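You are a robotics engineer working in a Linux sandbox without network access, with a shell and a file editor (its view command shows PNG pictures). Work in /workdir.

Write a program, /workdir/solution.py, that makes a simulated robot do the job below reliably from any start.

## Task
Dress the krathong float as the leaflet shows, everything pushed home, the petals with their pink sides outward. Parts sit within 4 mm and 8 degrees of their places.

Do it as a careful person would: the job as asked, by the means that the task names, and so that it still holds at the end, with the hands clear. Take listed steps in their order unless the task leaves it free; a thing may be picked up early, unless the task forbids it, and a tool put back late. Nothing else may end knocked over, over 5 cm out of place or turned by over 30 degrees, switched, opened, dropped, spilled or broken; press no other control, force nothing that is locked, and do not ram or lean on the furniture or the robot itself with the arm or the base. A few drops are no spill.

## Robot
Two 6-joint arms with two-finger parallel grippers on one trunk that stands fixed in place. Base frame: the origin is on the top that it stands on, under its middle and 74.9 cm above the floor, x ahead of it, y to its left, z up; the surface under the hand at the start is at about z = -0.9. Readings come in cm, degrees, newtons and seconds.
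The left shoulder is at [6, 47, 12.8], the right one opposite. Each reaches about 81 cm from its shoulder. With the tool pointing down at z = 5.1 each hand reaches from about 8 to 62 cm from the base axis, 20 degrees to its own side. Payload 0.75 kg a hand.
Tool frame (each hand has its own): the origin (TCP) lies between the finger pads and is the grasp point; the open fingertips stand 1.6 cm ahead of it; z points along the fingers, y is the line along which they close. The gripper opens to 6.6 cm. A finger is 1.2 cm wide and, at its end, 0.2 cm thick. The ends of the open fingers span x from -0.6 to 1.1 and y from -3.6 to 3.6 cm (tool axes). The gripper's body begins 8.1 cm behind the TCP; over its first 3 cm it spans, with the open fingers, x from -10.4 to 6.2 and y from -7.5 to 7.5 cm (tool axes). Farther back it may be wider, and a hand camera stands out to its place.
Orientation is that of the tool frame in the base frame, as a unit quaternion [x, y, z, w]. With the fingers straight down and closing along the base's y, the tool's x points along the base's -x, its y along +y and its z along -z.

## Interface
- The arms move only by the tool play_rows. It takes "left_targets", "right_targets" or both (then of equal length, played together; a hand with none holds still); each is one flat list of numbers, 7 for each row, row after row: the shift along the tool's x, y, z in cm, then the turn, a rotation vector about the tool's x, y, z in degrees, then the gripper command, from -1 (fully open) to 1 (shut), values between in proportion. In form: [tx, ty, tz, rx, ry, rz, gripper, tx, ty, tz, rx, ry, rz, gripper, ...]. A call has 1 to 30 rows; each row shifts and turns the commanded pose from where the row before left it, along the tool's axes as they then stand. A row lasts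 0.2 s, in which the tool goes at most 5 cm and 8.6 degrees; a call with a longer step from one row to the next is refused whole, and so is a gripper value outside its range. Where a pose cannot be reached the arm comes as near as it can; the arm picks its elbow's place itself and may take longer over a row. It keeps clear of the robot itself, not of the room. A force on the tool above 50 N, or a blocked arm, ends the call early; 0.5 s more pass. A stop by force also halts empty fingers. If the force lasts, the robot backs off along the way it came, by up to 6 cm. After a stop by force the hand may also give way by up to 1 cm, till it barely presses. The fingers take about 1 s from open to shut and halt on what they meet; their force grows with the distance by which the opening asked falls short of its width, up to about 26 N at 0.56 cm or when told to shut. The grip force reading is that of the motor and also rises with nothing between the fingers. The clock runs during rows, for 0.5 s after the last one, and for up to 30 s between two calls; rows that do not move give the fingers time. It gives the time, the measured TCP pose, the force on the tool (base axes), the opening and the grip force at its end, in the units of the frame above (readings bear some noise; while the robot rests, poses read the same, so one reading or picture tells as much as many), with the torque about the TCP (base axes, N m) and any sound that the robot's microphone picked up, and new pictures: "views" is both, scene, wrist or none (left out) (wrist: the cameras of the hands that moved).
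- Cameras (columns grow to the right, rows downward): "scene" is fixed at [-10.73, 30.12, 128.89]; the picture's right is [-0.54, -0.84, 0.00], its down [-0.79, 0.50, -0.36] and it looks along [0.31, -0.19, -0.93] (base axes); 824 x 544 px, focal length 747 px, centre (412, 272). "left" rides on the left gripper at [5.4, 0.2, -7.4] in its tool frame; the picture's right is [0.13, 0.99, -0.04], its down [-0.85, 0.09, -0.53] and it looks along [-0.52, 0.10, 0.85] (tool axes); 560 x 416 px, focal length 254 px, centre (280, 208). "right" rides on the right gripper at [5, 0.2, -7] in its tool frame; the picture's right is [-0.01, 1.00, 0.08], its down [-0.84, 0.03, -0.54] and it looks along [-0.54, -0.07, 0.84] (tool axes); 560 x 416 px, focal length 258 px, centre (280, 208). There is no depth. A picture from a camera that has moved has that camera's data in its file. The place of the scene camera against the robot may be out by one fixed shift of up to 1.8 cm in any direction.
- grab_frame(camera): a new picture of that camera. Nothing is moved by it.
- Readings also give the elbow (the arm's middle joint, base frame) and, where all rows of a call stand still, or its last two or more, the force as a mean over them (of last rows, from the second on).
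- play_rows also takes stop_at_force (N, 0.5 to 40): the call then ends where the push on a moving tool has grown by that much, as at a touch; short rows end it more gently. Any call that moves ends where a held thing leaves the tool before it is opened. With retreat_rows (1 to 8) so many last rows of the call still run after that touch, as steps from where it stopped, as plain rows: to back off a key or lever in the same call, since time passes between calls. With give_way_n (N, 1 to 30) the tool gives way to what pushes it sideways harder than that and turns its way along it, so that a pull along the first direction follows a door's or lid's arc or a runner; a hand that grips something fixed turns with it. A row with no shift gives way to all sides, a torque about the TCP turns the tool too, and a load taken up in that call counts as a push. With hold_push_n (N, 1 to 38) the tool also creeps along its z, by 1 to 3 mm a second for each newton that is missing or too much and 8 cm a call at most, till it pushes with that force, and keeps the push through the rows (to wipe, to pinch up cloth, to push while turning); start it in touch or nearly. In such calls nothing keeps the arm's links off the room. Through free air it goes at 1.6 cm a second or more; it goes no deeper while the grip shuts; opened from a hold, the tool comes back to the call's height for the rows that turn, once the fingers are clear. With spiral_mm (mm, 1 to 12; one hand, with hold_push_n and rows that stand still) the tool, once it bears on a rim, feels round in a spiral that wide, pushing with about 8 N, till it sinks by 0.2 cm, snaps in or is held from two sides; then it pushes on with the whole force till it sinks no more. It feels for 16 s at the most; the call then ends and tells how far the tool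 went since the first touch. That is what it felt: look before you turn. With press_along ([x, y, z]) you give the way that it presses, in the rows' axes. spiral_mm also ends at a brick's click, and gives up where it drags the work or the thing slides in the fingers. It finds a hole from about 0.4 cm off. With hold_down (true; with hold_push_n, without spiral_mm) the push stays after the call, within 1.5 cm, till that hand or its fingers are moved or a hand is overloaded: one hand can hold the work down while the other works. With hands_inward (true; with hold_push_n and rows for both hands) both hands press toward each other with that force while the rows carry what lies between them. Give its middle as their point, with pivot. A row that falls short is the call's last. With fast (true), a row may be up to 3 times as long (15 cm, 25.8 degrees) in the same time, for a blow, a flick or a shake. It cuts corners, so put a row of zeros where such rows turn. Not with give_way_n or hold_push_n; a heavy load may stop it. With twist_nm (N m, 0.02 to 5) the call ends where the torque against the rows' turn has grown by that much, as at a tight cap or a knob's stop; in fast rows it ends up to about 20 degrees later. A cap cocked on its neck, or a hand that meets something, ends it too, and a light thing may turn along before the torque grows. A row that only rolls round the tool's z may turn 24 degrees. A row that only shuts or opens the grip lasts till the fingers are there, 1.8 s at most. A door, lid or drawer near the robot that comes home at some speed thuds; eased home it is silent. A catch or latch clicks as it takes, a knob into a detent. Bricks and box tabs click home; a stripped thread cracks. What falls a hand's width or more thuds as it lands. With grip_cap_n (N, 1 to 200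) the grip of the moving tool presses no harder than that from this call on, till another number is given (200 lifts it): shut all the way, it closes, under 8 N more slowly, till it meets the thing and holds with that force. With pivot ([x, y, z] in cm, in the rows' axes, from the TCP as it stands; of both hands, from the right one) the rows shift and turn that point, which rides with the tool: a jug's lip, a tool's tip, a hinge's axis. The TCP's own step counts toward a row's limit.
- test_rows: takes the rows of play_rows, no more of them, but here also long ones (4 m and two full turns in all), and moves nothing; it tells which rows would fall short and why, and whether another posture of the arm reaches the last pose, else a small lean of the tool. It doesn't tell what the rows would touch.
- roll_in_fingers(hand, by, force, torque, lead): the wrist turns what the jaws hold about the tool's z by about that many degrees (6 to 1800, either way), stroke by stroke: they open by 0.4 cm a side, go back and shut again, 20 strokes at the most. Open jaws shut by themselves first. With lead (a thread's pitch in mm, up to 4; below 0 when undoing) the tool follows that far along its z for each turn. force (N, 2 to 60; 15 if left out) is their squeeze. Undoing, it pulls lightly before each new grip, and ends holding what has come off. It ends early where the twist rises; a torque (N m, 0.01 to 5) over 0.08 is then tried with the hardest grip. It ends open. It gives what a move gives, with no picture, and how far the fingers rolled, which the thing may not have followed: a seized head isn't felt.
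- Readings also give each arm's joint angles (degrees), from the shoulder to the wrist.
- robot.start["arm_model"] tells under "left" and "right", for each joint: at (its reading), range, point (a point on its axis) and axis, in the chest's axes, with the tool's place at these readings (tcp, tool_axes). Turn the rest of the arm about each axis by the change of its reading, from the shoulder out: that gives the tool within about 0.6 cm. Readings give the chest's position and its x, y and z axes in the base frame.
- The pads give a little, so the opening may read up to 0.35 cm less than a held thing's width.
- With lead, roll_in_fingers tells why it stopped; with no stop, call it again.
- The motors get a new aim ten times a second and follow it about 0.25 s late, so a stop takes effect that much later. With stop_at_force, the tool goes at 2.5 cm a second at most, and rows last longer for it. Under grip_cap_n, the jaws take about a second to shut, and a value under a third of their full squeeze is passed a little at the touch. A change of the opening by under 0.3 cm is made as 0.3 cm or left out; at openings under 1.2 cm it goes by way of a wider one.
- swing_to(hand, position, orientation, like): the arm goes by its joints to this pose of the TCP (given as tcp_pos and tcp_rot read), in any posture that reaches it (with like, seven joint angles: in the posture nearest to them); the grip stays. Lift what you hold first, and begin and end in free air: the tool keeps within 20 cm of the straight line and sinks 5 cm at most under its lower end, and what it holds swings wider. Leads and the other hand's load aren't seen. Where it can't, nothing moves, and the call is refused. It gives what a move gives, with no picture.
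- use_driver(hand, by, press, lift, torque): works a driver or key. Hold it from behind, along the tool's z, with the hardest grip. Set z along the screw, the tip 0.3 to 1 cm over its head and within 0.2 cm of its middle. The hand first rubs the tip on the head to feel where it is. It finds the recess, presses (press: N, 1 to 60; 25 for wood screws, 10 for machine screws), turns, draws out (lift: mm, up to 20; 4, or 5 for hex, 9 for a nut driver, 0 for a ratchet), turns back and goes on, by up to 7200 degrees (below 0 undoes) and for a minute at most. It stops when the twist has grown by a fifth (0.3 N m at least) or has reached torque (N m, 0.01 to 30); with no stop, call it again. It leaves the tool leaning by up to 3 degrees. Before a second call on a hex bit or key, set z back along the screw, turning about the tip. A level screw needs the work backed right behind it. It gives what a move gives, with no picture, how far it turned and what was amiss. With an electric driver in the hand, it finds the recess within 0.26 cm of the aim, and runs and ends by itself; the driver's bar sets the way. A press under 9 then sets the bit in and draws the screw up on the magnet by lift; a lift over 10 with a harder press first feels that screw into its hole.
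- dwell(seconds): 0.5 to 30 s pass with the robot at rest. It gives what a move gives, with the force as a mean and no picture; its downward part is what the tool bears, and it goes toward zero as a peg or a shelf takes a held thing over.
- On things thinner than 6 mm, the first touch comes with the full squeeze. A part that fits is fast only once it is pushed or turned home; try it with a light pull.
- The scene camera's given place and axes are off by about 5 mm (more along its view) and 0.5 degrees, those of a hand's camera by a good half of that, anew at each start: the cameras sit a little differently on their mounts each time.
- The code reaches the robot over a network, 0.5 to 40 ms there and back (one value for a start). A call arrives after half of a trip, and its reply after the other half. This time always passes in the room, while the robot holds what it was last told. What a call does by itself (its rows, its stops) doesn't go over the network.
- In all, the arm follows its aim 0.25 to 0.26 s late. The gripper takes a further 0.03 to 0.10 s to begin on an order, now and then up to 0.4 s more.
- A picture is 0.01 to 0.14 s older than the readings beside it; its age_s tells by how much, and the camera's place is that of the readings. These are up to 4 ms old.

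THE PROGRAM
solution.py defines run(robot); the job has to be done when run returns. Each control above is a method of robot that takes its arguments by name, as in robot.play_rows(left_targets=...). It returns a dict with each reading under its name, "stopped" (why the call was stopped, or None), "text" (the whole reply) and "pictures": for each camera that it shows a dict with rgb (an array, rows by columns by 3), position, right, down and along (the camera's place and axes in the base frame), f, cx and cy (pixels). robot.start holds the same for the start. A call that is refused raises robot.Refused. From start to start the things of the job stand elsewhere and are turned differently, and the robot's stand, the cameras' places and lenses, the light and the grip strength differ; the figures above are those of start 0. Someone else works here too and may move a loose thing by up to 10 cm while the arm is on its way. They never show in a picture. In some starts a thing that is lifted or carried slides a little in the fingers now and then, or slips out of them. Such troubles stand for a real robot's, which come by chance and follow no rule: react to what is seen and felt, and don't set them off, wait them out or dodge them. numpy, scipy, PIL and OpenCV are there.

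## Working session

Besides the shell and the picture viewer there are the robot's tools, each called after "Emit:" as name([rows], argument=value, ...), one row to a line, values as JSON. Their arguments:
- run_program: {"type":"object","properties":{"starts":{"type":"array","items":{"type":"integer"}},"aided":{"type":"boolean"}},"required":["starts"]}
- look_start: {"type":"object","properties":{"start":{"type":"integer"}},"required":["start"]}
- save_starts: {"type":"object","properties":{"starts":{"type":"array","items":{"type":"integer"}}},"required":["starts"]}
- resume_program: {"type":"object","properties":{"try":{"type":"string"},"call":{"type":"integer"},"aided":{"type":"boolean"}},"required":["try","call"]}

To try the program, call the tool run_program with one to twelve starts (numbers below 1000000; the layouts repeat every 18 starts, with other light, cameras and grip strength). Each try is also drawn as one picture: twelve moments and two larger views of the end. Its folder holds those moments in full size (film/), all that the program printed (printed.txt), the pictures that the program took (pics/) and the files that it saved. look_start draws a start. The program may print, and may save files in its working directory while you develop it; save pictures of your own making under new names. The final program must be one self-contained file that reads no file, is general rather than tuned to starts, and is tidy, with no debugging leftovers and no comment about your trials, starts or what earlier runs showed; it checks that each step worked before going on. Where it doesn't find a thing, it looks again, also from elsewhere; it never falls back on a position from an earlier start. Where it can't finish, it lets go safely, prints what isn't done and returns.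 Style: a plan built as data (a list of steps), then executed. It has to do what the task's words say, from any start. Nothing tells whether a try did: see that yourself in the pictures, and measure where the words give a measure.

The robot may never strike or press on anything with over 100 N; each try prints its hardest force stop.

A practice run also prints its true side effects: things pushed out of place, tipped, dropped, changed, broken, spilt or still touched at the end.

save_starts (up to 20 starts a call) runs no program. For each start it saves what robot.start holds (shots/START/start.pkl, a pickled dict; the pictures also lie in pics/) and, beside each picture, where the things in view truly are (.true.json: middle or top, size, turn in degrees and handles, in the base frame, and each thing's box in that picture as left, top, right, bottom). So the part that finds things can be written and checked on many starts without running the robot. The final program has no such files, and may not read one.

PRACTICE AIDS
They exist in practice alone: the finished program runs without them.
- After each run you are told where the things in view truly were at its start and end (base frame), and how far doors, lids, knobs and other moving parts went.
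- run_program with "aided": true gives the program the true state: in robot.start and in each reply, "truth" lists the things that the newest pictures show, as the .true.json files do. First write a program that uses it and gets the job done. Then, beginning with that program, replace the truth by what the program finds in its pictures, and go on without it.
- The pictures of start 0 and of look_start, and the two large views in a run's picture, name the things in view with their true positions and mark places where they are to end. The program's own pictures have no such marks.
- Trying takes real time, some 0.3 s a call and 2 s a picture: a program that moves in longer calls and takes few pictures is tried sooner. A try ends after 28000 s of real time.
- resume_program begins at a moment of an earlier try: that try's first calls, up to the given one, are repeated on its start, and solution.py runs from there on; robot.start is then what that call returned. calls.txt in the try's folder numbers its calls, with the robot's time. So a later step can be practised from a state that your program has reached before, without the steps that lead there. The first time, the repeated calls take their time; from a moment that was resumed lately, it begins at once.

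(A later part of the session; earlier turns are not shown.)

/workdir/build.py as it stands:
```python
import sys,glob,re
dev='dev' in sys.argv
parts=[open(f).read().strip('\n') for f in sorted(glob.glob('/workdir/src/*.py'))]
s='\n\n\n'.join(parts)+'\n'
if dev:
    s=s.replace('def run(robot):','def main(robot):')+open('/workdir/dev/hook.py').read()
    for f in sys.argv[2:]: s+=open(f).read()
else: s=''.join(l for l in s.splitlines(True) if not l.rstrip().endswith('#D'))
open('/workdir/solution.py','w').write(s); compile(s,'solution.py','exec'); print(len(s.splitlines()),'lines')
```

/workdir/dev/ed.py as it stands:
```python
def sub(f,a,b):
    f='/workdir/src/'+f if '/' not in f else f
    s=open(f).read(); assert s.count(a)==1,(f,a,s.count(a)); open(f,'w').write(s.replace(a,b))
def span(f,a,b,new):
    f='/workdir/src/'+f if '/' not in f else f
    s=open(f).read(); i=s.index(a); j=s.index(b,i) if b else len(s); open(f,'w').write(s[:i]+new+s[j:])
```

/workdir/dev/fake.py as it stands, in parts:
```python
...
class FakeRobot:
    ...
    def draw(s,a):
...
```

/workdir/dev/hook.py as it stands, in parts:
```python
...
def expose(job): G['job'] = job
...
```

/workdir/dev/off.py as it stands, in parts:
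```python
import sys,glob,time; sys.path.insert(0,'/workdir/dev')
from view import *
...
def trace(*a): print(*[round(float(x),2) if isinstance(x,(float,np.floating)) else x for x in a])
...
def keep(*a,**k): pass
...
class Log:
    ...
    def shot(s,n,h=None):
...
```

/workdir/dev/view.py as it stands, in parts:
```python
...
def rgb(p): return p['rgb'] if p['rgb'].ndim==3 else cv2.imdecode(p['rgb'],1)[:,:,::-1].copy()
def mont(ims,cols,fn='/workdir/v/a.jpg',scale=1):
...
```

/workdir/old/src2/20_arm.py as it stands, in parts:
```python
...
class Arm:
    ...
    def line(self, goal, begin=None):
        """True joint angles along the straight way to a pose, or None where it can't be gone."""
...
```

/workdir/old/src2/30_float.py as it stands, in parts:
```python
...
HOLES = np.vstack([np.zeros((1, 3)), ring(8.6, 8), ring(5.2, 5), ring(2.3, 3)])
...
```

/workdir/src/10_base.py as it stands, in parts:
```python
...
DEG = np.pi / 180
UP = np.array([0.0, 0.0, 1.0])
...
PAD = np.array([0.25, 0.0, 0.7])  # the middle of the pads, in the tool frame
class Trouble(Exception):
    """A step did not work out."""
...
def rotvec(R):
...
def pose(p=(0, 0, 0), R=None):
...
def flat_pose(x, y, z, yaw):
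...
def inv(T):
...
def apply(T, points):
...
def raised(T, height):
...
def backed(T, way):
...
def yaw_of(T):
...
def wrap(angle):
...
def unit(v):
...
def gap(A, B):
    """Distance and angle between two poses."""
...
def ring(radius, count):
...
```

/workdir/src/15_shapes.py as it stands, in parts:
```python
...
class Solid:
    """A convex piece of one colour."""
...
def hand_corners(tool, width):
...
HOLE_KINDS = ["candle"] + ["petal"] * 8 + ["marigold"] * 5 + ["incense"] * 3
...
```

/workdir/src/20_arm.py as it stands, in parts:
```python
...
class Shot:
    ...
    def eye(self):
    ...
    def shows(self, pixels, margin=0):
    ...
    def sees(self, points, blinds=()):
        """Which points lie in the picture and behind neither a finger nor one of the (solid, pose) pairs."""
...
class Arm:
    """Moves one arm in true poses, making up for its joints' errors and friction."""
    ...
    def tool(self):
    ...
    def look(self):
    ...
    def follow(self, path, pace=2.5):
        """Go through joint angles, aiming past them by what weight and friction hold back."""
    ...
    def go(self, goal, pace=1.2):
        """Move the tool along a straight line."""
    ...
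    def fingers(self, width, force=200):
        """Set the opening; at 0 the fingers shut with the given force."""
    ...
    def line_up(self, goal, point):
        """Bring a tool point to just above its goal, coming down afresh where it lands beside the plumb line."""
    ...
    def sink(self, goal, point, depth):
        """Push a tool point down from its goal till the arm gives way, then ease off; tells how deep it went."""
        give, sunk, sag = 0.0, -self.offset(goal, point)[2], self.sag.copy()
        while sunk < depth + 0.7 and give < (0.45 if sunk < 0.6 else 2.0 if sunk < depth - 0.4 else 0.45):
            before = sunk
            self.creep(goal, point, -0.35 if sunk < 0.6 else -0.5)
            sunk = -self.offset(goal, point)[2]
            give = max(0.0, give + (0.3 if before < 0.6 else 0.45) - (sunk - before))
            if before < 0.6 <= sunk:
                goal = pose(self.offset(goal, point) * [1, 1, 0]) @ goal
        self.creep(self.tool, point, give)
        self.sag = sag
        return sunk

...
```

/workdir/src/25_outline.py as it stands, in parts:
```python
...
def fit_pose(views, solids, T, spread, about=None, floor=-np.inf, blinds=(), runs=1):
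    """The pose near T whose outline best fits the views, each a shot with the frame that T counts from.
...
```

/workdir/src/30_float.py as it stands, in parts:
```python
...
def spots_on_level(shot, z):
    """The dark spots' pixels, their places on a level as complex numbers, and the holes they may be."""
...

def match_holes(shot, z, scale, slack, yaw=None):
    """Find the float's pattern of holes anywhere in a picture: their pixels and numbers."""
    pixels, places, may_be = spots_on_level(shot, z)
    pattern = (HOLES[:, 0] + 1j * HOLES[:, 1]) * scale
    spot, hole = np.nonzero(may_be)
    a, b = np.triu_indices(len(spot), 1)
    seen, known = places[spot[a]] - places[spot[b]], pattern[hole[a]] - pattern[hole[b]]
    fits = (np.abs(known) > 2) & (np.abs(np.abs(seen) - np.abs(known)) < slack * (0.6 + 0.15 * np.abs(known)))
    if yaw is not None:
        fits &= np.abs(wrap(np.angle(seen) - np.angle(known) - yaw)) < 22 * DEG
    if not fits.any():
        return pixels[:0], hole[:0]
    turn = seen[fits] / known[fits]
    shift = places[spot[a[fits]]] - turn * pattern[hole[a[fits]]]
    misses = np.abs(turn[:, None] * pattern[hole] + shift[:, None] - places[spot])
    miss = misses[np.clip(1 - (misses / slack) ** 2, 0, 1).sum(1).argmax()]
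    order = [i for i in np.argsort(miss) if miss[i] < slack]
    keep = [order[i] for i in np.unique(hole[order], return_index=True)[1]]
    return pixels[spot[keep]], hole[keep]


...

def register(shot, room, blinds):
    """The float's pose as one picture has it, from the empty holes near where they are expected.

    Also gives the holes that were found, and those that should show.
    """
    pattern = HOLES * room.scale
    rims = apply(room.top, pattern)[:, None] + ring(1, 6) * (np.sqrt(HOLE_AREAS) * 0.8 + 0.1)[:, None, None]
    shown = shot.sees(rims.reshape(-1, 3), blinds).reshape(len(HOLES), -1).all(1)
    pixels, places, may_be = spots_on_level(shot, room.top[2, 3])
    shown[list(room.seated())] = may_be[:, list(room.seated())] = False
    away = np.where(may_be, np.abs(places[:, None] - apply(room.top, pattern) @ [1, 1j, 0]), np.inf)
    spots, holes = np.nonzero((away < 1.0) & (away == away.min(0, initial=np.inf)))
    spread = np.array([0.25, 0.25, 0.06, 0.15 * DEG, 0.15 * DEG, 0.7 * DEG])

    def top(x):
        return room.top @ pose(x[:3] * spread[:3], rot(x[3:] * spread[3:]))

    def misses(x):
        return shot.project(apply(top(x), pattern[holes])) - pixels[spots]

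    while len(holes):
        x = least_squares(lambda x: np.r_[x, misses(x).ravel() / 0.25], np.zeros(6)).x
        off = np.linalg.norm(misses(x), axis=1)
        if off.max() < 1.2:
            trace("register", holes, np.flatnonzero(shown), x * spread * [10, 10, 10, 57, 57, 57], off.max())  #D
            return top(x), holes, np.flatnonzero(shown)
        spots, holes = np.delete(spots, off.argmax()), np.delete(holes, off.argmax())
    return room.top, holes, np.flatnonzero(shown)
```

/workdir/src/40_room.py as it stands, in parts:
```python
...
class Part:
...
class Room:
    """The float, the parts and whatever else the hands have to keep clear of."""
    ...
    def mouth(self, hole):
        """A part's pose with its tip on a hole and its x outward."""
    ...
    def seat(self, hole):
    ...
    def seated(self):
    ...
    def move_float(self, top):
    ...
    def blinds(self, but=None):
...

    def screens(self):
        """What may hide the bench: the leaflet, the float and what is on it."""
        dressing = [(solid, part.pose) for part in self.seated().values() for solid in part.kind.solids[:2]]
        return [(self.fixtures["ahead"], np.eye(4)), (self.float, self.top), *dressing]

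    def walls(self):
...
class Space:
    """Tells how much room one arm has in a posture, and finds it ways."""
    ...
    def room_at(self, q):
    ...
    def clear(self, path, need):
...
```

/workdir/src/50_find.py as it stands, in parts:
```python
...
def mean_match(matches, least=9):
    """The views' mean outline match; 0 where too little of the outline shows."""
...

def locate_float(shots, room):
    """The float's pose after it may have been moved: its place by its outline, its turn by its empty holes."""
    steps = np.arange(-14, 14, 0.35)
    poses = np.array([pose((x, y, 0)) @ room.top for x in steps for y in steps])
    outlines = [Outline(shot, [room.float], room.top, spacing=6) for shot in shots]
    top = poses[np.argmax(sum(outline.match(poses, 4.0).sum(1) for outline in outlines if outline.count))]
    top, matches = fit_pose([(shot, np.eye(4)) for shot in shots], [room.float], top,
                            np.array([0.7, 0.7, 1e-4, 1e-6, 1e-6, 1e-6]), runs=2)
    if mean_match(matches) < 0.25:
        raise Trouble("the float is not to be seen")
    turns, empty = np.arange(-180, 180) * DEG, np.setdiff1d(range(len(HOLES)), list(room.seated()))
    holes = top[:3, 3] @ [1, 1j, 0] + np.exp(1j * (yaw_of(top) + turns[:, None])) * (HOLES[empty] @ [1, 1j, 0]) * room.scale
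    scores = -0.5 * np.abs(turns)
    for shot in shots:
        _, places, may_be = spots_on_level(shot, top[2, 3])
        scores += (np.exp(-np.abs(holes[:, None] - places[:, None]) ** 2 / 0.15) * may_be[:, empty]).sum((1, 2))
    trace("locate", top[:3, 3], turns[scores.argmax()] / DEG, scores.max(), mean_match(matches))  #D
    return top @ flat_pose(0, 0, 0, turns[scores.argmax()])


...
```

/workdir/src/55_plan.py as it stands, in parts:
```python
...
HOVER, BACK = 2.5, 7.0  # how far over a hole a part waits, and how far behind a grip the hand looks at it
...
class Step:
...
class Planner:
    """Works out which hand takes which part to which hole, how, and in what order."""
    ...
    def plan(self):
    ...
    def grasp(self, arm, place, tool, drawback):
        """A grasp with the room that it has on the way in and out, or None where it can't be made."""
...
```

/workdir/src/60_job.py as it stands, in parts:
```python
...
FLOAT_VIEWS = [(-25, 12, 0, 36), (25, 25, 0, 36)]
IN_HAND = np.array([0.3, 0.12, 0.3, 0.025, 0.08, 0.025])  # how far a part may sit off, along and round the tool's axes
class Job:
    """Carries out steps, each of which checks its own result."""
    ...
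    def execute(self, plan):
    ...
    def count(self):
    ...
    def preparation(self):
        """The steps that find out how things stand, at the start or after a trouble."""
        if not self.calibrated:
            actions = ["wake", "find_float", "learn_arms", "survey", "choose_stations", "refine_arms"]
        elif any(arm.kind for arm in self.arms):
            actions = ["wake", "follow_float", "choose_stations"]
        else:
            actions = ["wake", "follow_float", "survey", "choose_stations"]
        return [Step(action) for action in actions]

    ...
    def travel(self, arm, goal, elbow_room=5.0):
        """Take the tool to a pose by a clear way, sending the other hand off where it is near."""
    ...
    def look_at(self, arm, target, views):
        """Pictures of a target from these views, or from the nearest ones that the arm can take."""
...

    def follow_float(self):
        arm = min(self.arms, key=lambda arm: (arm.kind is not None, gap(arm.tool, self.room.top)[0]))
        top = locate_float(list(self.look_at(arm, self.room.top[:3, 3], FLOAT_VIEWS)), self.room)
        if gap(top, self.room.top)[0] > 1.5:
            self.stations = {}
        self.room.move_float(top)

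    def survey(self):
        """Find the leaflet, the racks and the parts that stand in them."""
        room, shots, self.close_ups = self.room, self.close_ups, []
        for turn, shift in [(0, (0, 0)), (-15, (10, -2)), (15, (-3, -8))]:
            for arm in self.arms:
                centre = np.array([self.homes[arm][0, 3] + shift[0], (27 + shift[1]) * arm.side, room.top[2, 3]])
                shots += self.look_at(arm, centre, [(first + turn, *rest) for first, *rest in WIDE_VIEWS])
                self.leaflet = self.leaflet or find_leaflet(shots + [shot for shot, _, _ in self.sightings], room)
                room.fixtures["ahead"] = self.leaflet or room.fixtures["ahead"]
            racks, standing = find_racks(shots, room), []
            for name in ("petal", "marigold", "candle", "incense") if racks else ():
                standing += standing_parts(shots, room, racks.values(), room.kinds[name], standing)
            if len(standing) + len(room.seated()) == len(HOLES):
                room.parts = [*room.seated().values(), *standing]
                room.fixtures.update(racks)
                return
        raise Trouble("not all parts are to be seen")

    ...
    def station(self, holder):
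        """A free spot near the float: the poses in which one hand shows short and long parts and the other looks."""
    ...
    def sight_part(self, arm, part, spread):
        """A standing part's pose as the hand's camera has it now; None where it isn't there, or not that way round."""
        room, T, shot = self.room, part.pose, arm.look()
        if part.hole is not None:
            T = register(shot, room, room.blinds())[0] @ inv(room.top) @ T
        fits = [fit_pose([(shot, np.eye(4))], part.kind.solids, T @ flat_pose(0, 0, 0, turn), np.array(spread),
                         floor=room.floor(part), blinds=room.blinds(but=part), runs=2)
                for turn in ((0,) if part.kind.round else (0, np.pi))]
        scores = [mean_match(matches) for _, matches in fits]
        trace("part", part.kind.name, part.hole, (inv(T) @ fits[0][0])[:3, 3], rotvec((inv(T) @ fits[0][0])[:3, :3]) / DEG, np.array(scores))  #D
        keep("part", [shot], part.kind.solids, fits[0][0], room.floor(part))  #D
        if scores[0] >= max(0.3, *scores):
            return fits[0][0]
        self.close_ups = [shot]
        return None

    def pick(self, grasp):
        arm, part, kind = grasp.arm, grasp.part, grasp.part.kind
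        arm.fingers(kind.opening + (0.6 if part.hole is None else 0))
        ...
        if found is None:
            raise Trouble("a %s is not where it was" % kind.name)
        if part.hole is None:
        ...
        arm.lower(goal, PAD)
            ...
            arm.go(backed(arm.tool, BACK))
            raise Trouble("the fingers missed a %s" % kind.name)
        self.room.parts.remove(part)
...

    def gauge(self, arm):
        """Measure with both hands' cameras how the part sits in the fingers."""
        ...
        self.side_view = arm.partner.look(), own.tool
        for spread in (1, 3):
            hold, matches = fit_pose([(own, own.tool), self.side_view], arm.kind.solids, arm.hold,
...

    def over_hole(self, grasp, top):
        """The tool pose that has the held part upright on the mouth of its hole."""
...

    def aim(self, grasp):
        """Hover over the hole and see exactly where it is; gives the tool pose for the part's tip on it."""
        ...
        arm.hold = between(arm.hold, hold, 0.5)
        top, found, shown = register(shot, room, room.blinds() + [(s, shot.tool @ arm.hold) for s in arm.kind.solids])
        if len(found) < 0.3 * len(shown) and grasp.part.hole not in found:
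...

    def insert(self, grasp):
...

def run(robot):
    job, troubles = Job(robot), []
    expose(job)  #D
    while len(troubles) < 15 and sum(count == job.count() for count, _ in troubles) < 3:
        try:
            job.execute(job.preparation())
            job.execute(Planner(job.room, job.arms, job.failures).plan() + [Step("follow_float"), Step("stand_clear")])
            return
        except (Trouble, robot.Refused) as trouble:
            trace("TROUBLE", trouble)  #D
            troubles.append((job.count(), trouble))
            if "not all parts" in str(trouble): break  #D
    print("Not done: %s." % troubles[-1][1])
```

```bash
cd /workdir && python - <<'E'
import sys; sys.path.insert(0,'/workdir/dev')
from ed import *
sub('40_room.py','''    def screens(self):
        """What may hide the bench: the leaflet, the float and what is on it."""
        dressing = [(solid, part.pose) for part in self.seated().values() for solid in part.kind.solids[:2]]
        return [(self.fixtures["ahead"], np.eye(4)), (self.float, self.top), *dressing]
''','''    def dressed(self):
        """The float with the main pieces of what sits on it, in its own frame."""
        return [self.float] + [Solid(apply(inv(self.top) @ part.pose, solid.corners), solid.tint)
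                               for part in self.seated().values() for solid in part.kind.solids
                               if solid.tint == part.kind.solids[0].tint]

    def screens(self):
        """What may hide the bench."""
        return [(self.fixtures["ahead"], np.eye(4))] + [(solid, self.top) for solid in self.dressed()]
''')
span('50_find.py','def locate_float','def locate_float','''def float_match(shot, room, blinds):
    """How well a picture shows the outline of the float and its dressing where they are expected."""
    spread = np.array([0.15, 0.15, 0.05, 1e-6, 1e-6, 0.01])
    return mean_match(fit_pose([(shot, np.eye(4))], room.dressed(), room.top, spread, blinds=blinds)[1])


''')
E
cat > dev/f4.py <<'E'
exec(open('/workdir/dev/off.py').read())
from collections import defaultdict
C=defaultdict(list); rng=np.random.default_rng(0); t0=time.time()
for run in ['015_start%s'%i for i in sys.argv[1:]]:
    lg=Log(run); L=lg.L
    for e in L:
        st=e.get('state')
        if st and st['step']=='insert':
            sh=lg.shot(e['n']); a=sh.arm; k,hold=st['holds'][a.hand]
            if k is None or np.hypot(*(sh.tool@hold-st['top'])[:2,3])>9.2: continue
            room=Room(st['top'],st['s']); room.parts=[Part(room.kinds[k_],P,h) for k_,P,h in st['parts']]
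            held=[(s,sh.tool@hold) for s in room.kinds[k].solids]; m=float_match(sh,room,held); u=rng.uniform(0,7); d=rng.uniform(1.5,8)
            room.move_float(pose((d*np.cos(u),d*np.sin(u),0))@room.top); C[k].append((m,float_match(sh,room,held)))
for k in C: a=np.array(C[k]); print(k,len(a),np.percentile(a[:,0],[0,5,50]),np.percentile(a[:,1],[50,95,100]))
print(time.time()-t0)
E
export OMP_NUM_THREADS=1 OPENBLAS_NUM_THREADS=1; python dev/f4.py 1 2 3 5 > /tmp/a1 & python dev/f4.py 6 10 11 12; wait; cat /tmp/a1
```

```text
marigold 20 [0.53 0.54 0.61] [0.14 0.23 0.59]
petal 41 [0.48 0.5  0.56] [0.13 0.56 0.6 ]
candle 4 [0.53 0.53 0.54] [0.11 0.13 0.13]
incense 29 [0.49 0.5  0.58] [0.13 0.37 0.51]
22.830443859100342
marigold 20 [0.5  0.51 0.61] [0.11 0.18 0.62]
petal 45 [0.49 0.52 0.56] [0.13 0.56 0.61]
candle 4 [0.55 0.55 0.56] [0.11 0.13 0.13]
incense 18 [0.5  0.51 0.58] [0.12 0.14 0.14]
19.819079875946045
```

```bash
cd /workdir && python - <<'E'
import sys; sys.path.insert(0,'/workdir/dev')
from ed import *
span('50_find.py','def float_match','def locate_float','''def float_in_place(shot, room, blinds):
    """Whether a picture shows the outline of the float and its dressing where they are expected."""
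    spread = np.array([0.15, 0.15, 0.05, 1e-6, 1e-6, 0.01])
    top, matches = fit_pose([(shot, np.eye(4))], room.dressed(), room.top, spread, blinds=blinds)
    return mean_match(matches) > 0.3 and gap(top, room.top)[0] < 0.8


def seated_match(shots, room, part):
    """How well the views show a part in its hole; None where they show too little of it."""
    spread = np.array([0.12, 0.12, 0.12, 0.03, 0.03, 1e-4 if part.kind.round else 0.04])
    T, matches = fit_pose([(shot, np.eye(4)) for shot in shots], part.kind.solids, room.seat(part.hole), spread,
                          floor=room.floor(part), blinds=room.blinds(but=part))
    trace("seated", part.kind.name, part.hole, (T - room.seat(part.hole))[:3, 3], gap(T, room.seat(part.hole))[1] / DEG, mean_match(matches), [len(m) for m in matches])  #D
    return mean_match(matches) or None


''')
E
cat > dev/f5.py <<'E'
exec(open('/workdir/dev/off.py').read())
from collections import defaultdict
C=defaultdict(list); ims=[]
for run in ['015_start%s'%i for i in sys.argv[1:]]:
    lg=Log(run); L=lg.L; ns=[e['n'] for e in L if e.get('state',{}).get('step')=='follow_float'][-2:]; st=L[ns[0]]['state']; shots=[lg.shot(n) for n in ns]; T=[]; trace=lambda *a:T.append(a)
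    room=Room(st['top'],st['s']); room.parts=[Part(room.kinds[k_],P,h) for k_,P,h in st['parts']]; room.move_float(locate_float(shots,room))
    ims+=[s.rgb[::-1,::-1,::-1][120:400,140:420] for s in shots]
    for h,k in enumerate(HOLE_KINDS):
        p=room.seated().get(h) or Part(room.kinds[k],room.seat(h),h); m=seated_match(shots,room,p); t=T[-1]
        C[k,h in room.seated()].append((m or np.nan,np.hypot(*t[3][:2]),t[3][2],t[4]))
for k in sorted(C): a=np.array(C[k]); print(k,len(a),'hidden',np.isnan(a[:,0]).sum(),*np.nanpercentile(a,[0,50,100],axis=0).T)
mont(ims,5)
E
export OMP_NUM_THREADS=1 OPENBLAS_NUM_THREADS=1; python dev/f5.py 1 2 3 4 5 6 10 11 12
```

```text
('candle', False) 2 hidden 0 [0.11 0.16 0.21] [0.05 0.09 0.13] [-0.17 -0.07  0.03] [0.89 2.48 4.07]
('candle', True) 7 hidden 0 [0.43 0.58 0.66] [0.07 0.15 0.22] [0.08 0.24 0.61] [0.53 1.5  2.72]
('incense', False) 6 hidden 0 [0.12 0.2  0.24] [0.11 0.23 0.38] [-0.06  0.06  0.13] [1.17 4.68 7.09]
('incense', True) 21 hidden 0 [0.54 0.59 0.66] [0.02 0.11 0.31] [-0.21 -0.03  0.17] [0.36 2.07 3.37]
('marigold', True) 45 hidden 0 [0.47 0.56 0.66] [0.01 0.05 0.16] [-0.07  0.08  0.2 ] [0.09 0.83 1.89]
('petal', False) 2 hidden 0 [0.14 0.16 0.19] [0.16 0.33 0.5 ] [-0.16 -0.02  0.12] [4.06 4.58 5.09]
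('petal', True) 70 hidden 0 [0.46 0.62 0.77] [0.02 0.1  0.48] [-0.13  0.09  0.46] [0.42 1.84 3.73]
```

View /workdir/v/a.jpg

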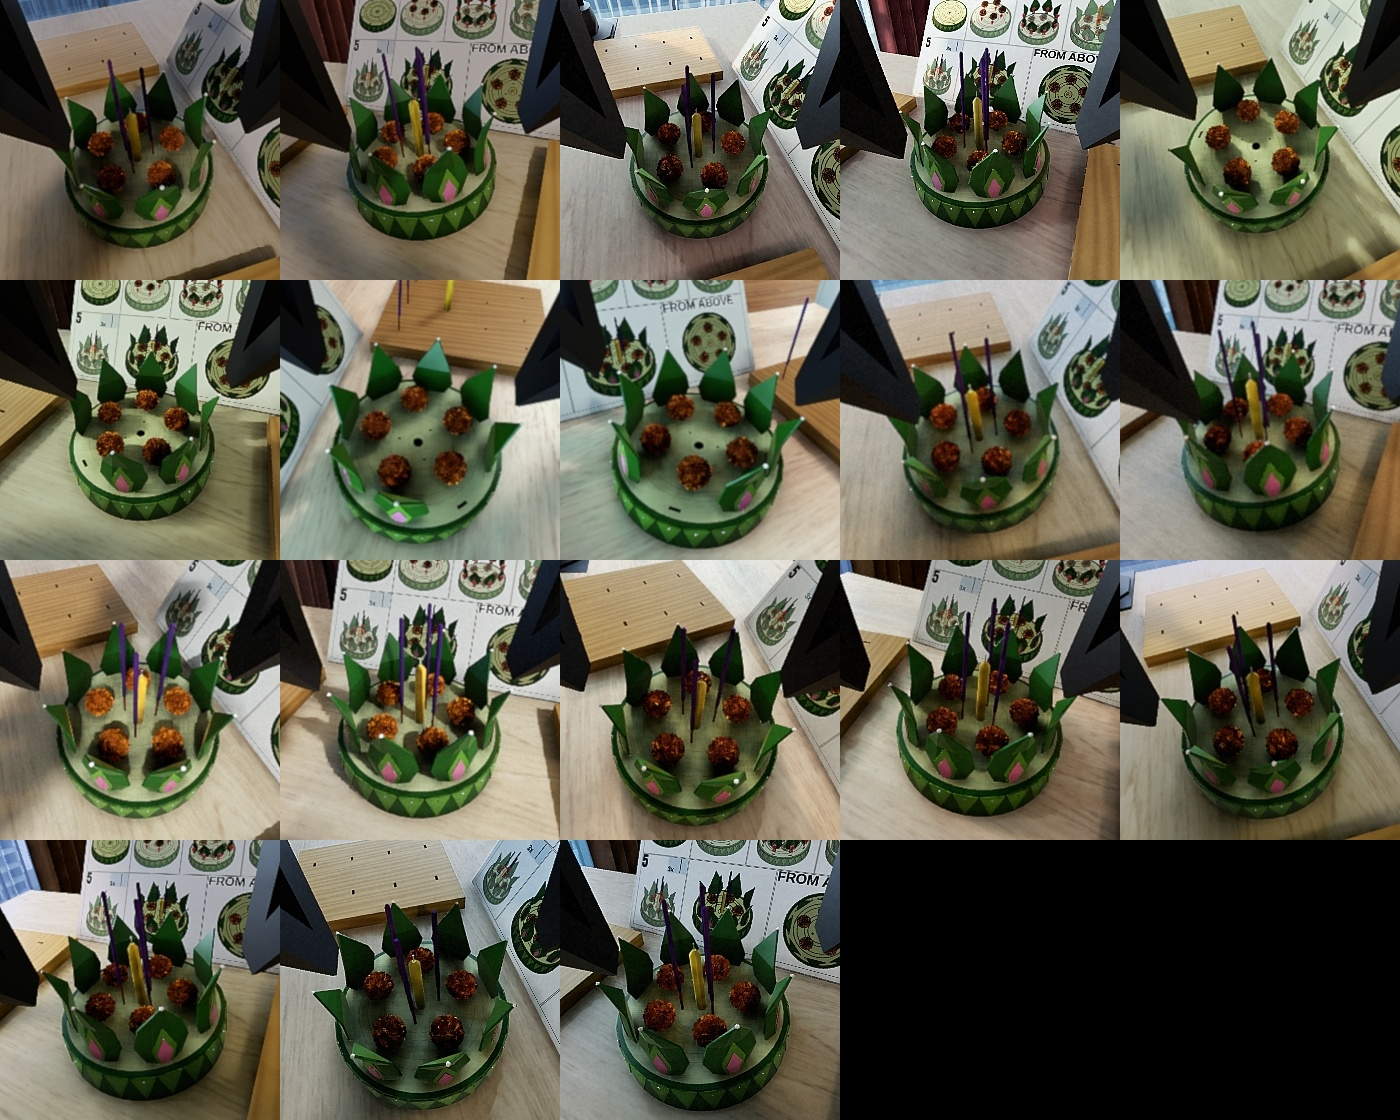

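```bash
cd /workdir && python - <<'E'
import sys; sys.path.insert(0,'/workdir/dev')
from ed import *
F='60_job.py'
span('50_find.py','def seated_match','def locate_float','''def seated_parts(shots, room):
    """The parts that are seen to sit in the float; where too little of a hole's part shows, it stays as it was."""
    known, found = room.seated(), []
    for hole, name in enumerate(HOLE_KINDS):
        part = known.get(hole) or Part(room.kinds[name], room.seat(hole), hole)
        spread = np.array([0.12, 0.12, 0.12, 0.03, 0.03, 1e-4 if part.kind.round else 0.04])
        T, matches = fit_pose([(shot, np.eye(4)) for shot in shots], part.kind.solids, part.pose, spread,
                              floor=room.floor(part), blinds=room.blinds(but=part))
        match = mean_match(matches)
        trace("seated", name, hole, hole in known, (T - part.pose)[:3, 3], gap(T, part.pose)[1] / DEG, match)  #D
        if match > 0.42 or (hole in known and not 0 < abs(match) < 0.28):
            found.append(part)
    return found


''')
span(F,'    def follow_float','    def survey','''    def inspect_float(self):
        """See where the float stands now, and what sits in it."""
        room = self.room
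        arm = min(self.arms, key=lambda arm: (arm.kind is not None, gap(arm.tool, room.top)[0]))
        shots = list(self.look_at(arm, room.top[:3, 3], FLOAT_VIEWS))
        top = locate_float(shots, room)
        if gap(top, room.top)[0] > 1.5:
            self.stations = {}
        room.move_float(top)
        room.parts = [part for part in room.parts if part.hole is None] + seated_parts(shots, room)

''')
s=open('/workdir/src/'+F).read().replace('"follow_float"','"inspect_float"'); open('/workdir/src/'+F,'w').write(s)
sub(F,'''        if scores[0] >= max(0.3, *scores):''','''        if scores[0] > max(0.28, scores[-1] - 0.08):''')
sub(F,'''"a %s is not where it was"''','''"the %s is not where it was"''')
sub(F,'''"the fingers missed a %s"''','''"the fingers missed the %s"''')
span(F,'''        for spread in (1, 3):''','    def over_hole','''        views = [(own, own.tool), self.side_view]
        fits = {width: fit_pose(views, arm.kind.solids, arm.hold, IN_HAND * width, about=pose(PAD), runs=2)
                for width in (1, 2.5, 5)}
        best = max(fits, key=lambda width: mean_match(fits[width][1]) - 0.01 * width)
        hold, matches = fit_pose(views, arm.kind.solids, fits[best][0], IN_HAND, about=np.eye(4), runs=3)
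        trace("gauge", arm.kind.name, hold[:3, 3], hold[:3, 3] - arm.hold[:3, 3], rotvec(hold[:3, :3] @ arm.hold[:3, :3].T) / DEG, np.array([mean_match([m]) for m in matches]), arm.width, best)  #D
        keep("gauge", [own, self.side_view[0]], arm.kind.solids, own.tool @ hold)  #D
        if mean_match(matches[:1]) < 0.22 or mean_match(matches[1:]) < 0.3:
            raise Trouble("the %s is not in the fingers as it should be" % arm.kind.name)
        arm.hold = hold

''')
span(F,'''        top, found, shown = register(shot, room, room.blinds() + [(s,''','def run(robot)','''        return self.over_hole(grasp, self.sight_hole(shot, grasp.part.hole))

    def sight_hole(self, shot, hole, may_peek=True):
        """The float's pose as the hovering hand sees it; the hand steps aside for that where no hole shows."""
        arm, room = shot.arm, self.room
        held = [(solid, shot.tool @ arm.hold) for solid in arm.kind.solids]
        top, found = register(shot, room)
        if len(found) < 4 and not float_in_place(shot, room, held):
            raise Trouble("the float is not where it was")
        if may_peek and hole not in found and len(found) < 2:
            space, rim = Space(room, arm), apply(room.mouth(hole), ring(0.7, 8))
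            for shift in np.vstack([ring(way, 12) + UP * rise for way in (1, 2, 3, 4) for rise in (0.5, 2.5)]):
                if shot.sees(rim - shift, held + [(solid, pose(-shift) @ T) for solid, T in room.blinds()]).all():
                    path = arm.chain.line(arm.q, pose(shift) @ shot.tool)
                    if path and space.clear(path, min(0.7, 0.8 * space.room_at(arm.q))):
                        trace("peek", shift)  #D
                        arm.follow(path, 1.2)
                        top = self.sight_hole(arm.look(), hole, False)
                        arm.go(raised(shot.tool, 1.0))
                        arm.go(shot.tool)
                        return top
        if len(found) >= 3 or gap(top, room.top)[0] > 0.3:
            room.move_float(flat_pose(*top[:2, 3], room.top[2, 3], yaw_of(top)))
        return top

    def insert(self, grasp):
        """Push the held part down to the bottom of its hole."""
        arm, room = grasp.arm, self.room
        for attempt, shift in enumerate([0, 0, 0.1, -0.1, 0, 0.2, -0.2, 0]):
            goal = self.aim(grasp)
            if goal is not None:
                tip = arm.hold[:3, 3]
                goal = pose(shift * unit(goal[:3, 0] * [1, 1, 0])) @ goal
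                arm.line_up(goal, tip)
                depth = arm.sink(goal, tip, room.depth)
                trace("SUNK" if abs(depth - room.depth) < 0.5 else "MISS", arm.kind.name, grasp.part.hole, attempt, depth)  #D
                if abs(depth - room.depth) < 0.5:
                    return
                arm.draw(tip, depth + 0.8)
            if goal is None or attempt in (0, 3, 6) or depth > 0.6:
                self.gauge(arm)
        raise Trouble("the %s won't go home" % arm.kind.name)

    def release(self, grasp):
        """Let go of the part, and see that it stays."""
        arm, part, room = grasp.arm, grasp.part, self.room
        arm.kind = arm.hold = None
        part.pose = room.seat(part.hole)
        room.parts.append(part)
        arm.fingers(part.kind.opening)
        arm.go(backed(arm.tool, BACK))
        if self.sight_part(arm, part, [0.05, 0.05, 0.3, 0.03, 0.03, 1e-4 if part.kind.round else 0.04]) is None:
            raise Trouble("the %s did not stay in its hole" % part.kind.name)

    def check_dressing(self):
        if self.count() < len(HOLES):
            raise Trouble("a part has left the float")

    def put_down(self, arm):
        """Lower what a hand still holds onto a free spot of the bench, and let go there."""
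        if arm.kind:
            self.travel(arm, self.station(arm)[1])
            lowest = min(apply(arm.tool @ arm.hold, arm.kind.skin)[:, 2].min(), hand_corners(arm.tool, Arm.OPEN)[:, 2].min())
            arm.go(raised(arm.tool, self.room.table + 0.3 - lowest))
            arm.kind = arm.hold = None
        arm.fingers(Arm.OPEN)


''')
sub(F,'register(shot, room, room.blinds())[0]','register(shot, room)[0]')
span(F,'def run(robot)',None,'''def run(robot):
    job, troubles = Job(robot), []
    expose(job)  #D
    ending = [Step("inspect_float"), Step("check_dressing")] + [Step("park", (arm,)) for arm in job.arms]
    while len(troubles) < 20 and sum(count == job.count() for count, _ in troubles) < 4:
        try:
            job.execute(job.preparation())
            job.execute(Planner(job.room, job.arms, job.failures).plan() + ending)
            print("The krathong is dressed.")
            return
        except (Trouble, robot.Refused) as trouble:
            trace("TROUBLE", trouble)  #D
            troubles.append((job.count(), trouble))
    for arm in job.arms if job.room else ():
        try:
            job.execute([Step("wake"), Step("put_down", (arm,)), Step("park", (arm,))])
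        except (Trouble, robot.Refused) as trouble:
            print("The %s hand stays where it is: %s." % (arm.hand, trouble))
    lacking = [name for hole, name in enumerate(HOLE_KINDS) if not job.room or hole not in job.room.seated()]
    print("Not done, since %s. The float lacks: %s." % (troubles[-1][1], ", ".join(lacking) or "nothing"))
''')
span('30_float.py','def register','    away = np.where','''def register(shot, room):
    """The float's pose as one picture has it, and the empty holes that were found near where they are expected."""
    pattern = HOLES * room.scale
    pixels, places, may_be = spots_on_level(shot, room.top[2, 3])
    may_be[:, list(room.seated())] = False
''')
sub('30_float.py','trace("register", holes, np.flatnonzero(shown),','trace("register", holes,')
sub('30_float.py','return top(x), holes, np.flatnonzero(shown)','return top(x), holes')
sub('30_float.py','return room.top, holes, np.flatnonzero(shown)','return room.top, holes')
sub('30_float.py','def match_holes(shot, z, scale, slack, yaw=None):','def match_holes(shot, z, scale, slack):')
sub('30_float.py','''    if yaw is not None:
        fits &= np.abs(wrap(np.angle(seen) - np.angle(known) - yaw)) < 22 * DEG
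''','')
sub('20_arm.py','''        while sunk < depth + 0.7 and give < (0.45 if sunk < 0.6 else 2.0 if sunk < depth - 0.4 else 0.45):''','''        while sunk < depth + 0.7 and give < np.interp(sunk, [0.15, 0.6, depth - 0.4, depth - 0.3], [0.45, 2, 2, 0.45]):''')
E
python build.py dev; export OMP_NUM_THREADS=1; python dev/fake.py 4 & python dev/fake.py 1 late; wait; grep -E "peek|TROUBLE|CRASH|EVENT" runs/F_start{4,1}_/trace.txt
```

```text
1745 lines
The krathong is dressed.
4 seated 17 hits 2 miss 0 noview 0 trouble 0 905 1301 END 74.0 73.96
The krathong is dressed.
1 seated 17 hits 0 miss 0 noview 0 trouble 1 837 1234 END 77.89 77.75
runs/F_start1_/trace.txt:234 414 EVENT moved
runs/F_start1_/trace.txt:242 431 TROUBLE the float is not where it was
runs/F_start1_/trace.txt:716 1088 peek [-1.5 -2.6  0.5]
runs/F_start1_/trace.txt:762 1142 peek [-2.   -3.46  0.5 ]
runs/F_start1_/trace.txt:811 1199 peek [-0.  -4.   0.5]
```

```bash
cd /workdir && python - <<'E'
import sys; sys.path.insert(0,'/workdir/dev')
from ed import *
sub('20_arm.py','''        while sunk < depth + 0.7 and give < np.interp(sunk, [0.15, 0.6, depth - 0.4, depth - 0.3], [0.45, 2, 2, 0.45]):''','''        firm = [0.15 if self.kind.name == "incense" else 0.55, 0.6, depth - 0.4, depth - 0.3]  # where to push harder
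        while sunk < depth + 0.7 and give < np.interp(sunk, firm, [0.45, 2, 2, 0.45]):''')
E
grep -B3 -A1 HIT runs/F_start4_/trace.txt | cut -c1-160; grep -E "stage (incense|candle)" runs/F_start4_/trace.txt
```

```text
463 716 creep 0.65 [-0.   -0.01  0.  ] [0 0 0] 0.77
463 716 SUNK petal 1 0 1.95
463 716 STEP release
464 717 HIT left marigold 9 -0.11
466 720 register [ 0 14 16  8] [-0.06 -0.11 -0.01  0.    0.01 -0.03] 0.08
--
555 850 creep 0.65 [ 0.02  0.   -0.  ] [0 0 0] 0.77
555 850 SUNK petal 6 0 1.95
555 850 STEP release
556 851 HIT left marigold 12 -0.25
558 854 register [ 5  0 16 14] [-0.03  0.01  0.1  -0.02  0.02  0.12] 0.17
107 262 stage candle 3.08 [('r', None, 0, 8.2, 30)]
107 262 stage incense 9.2 [('r', None, 14, 11.7, 25), ('r', None, 15, 11.7, 25), ('r', None, 16, 11.7, 25)]
```

```bash
cd /workdir && python build.py dev && cp solution.py old/sol016.py
```

```text
1746 lines
```

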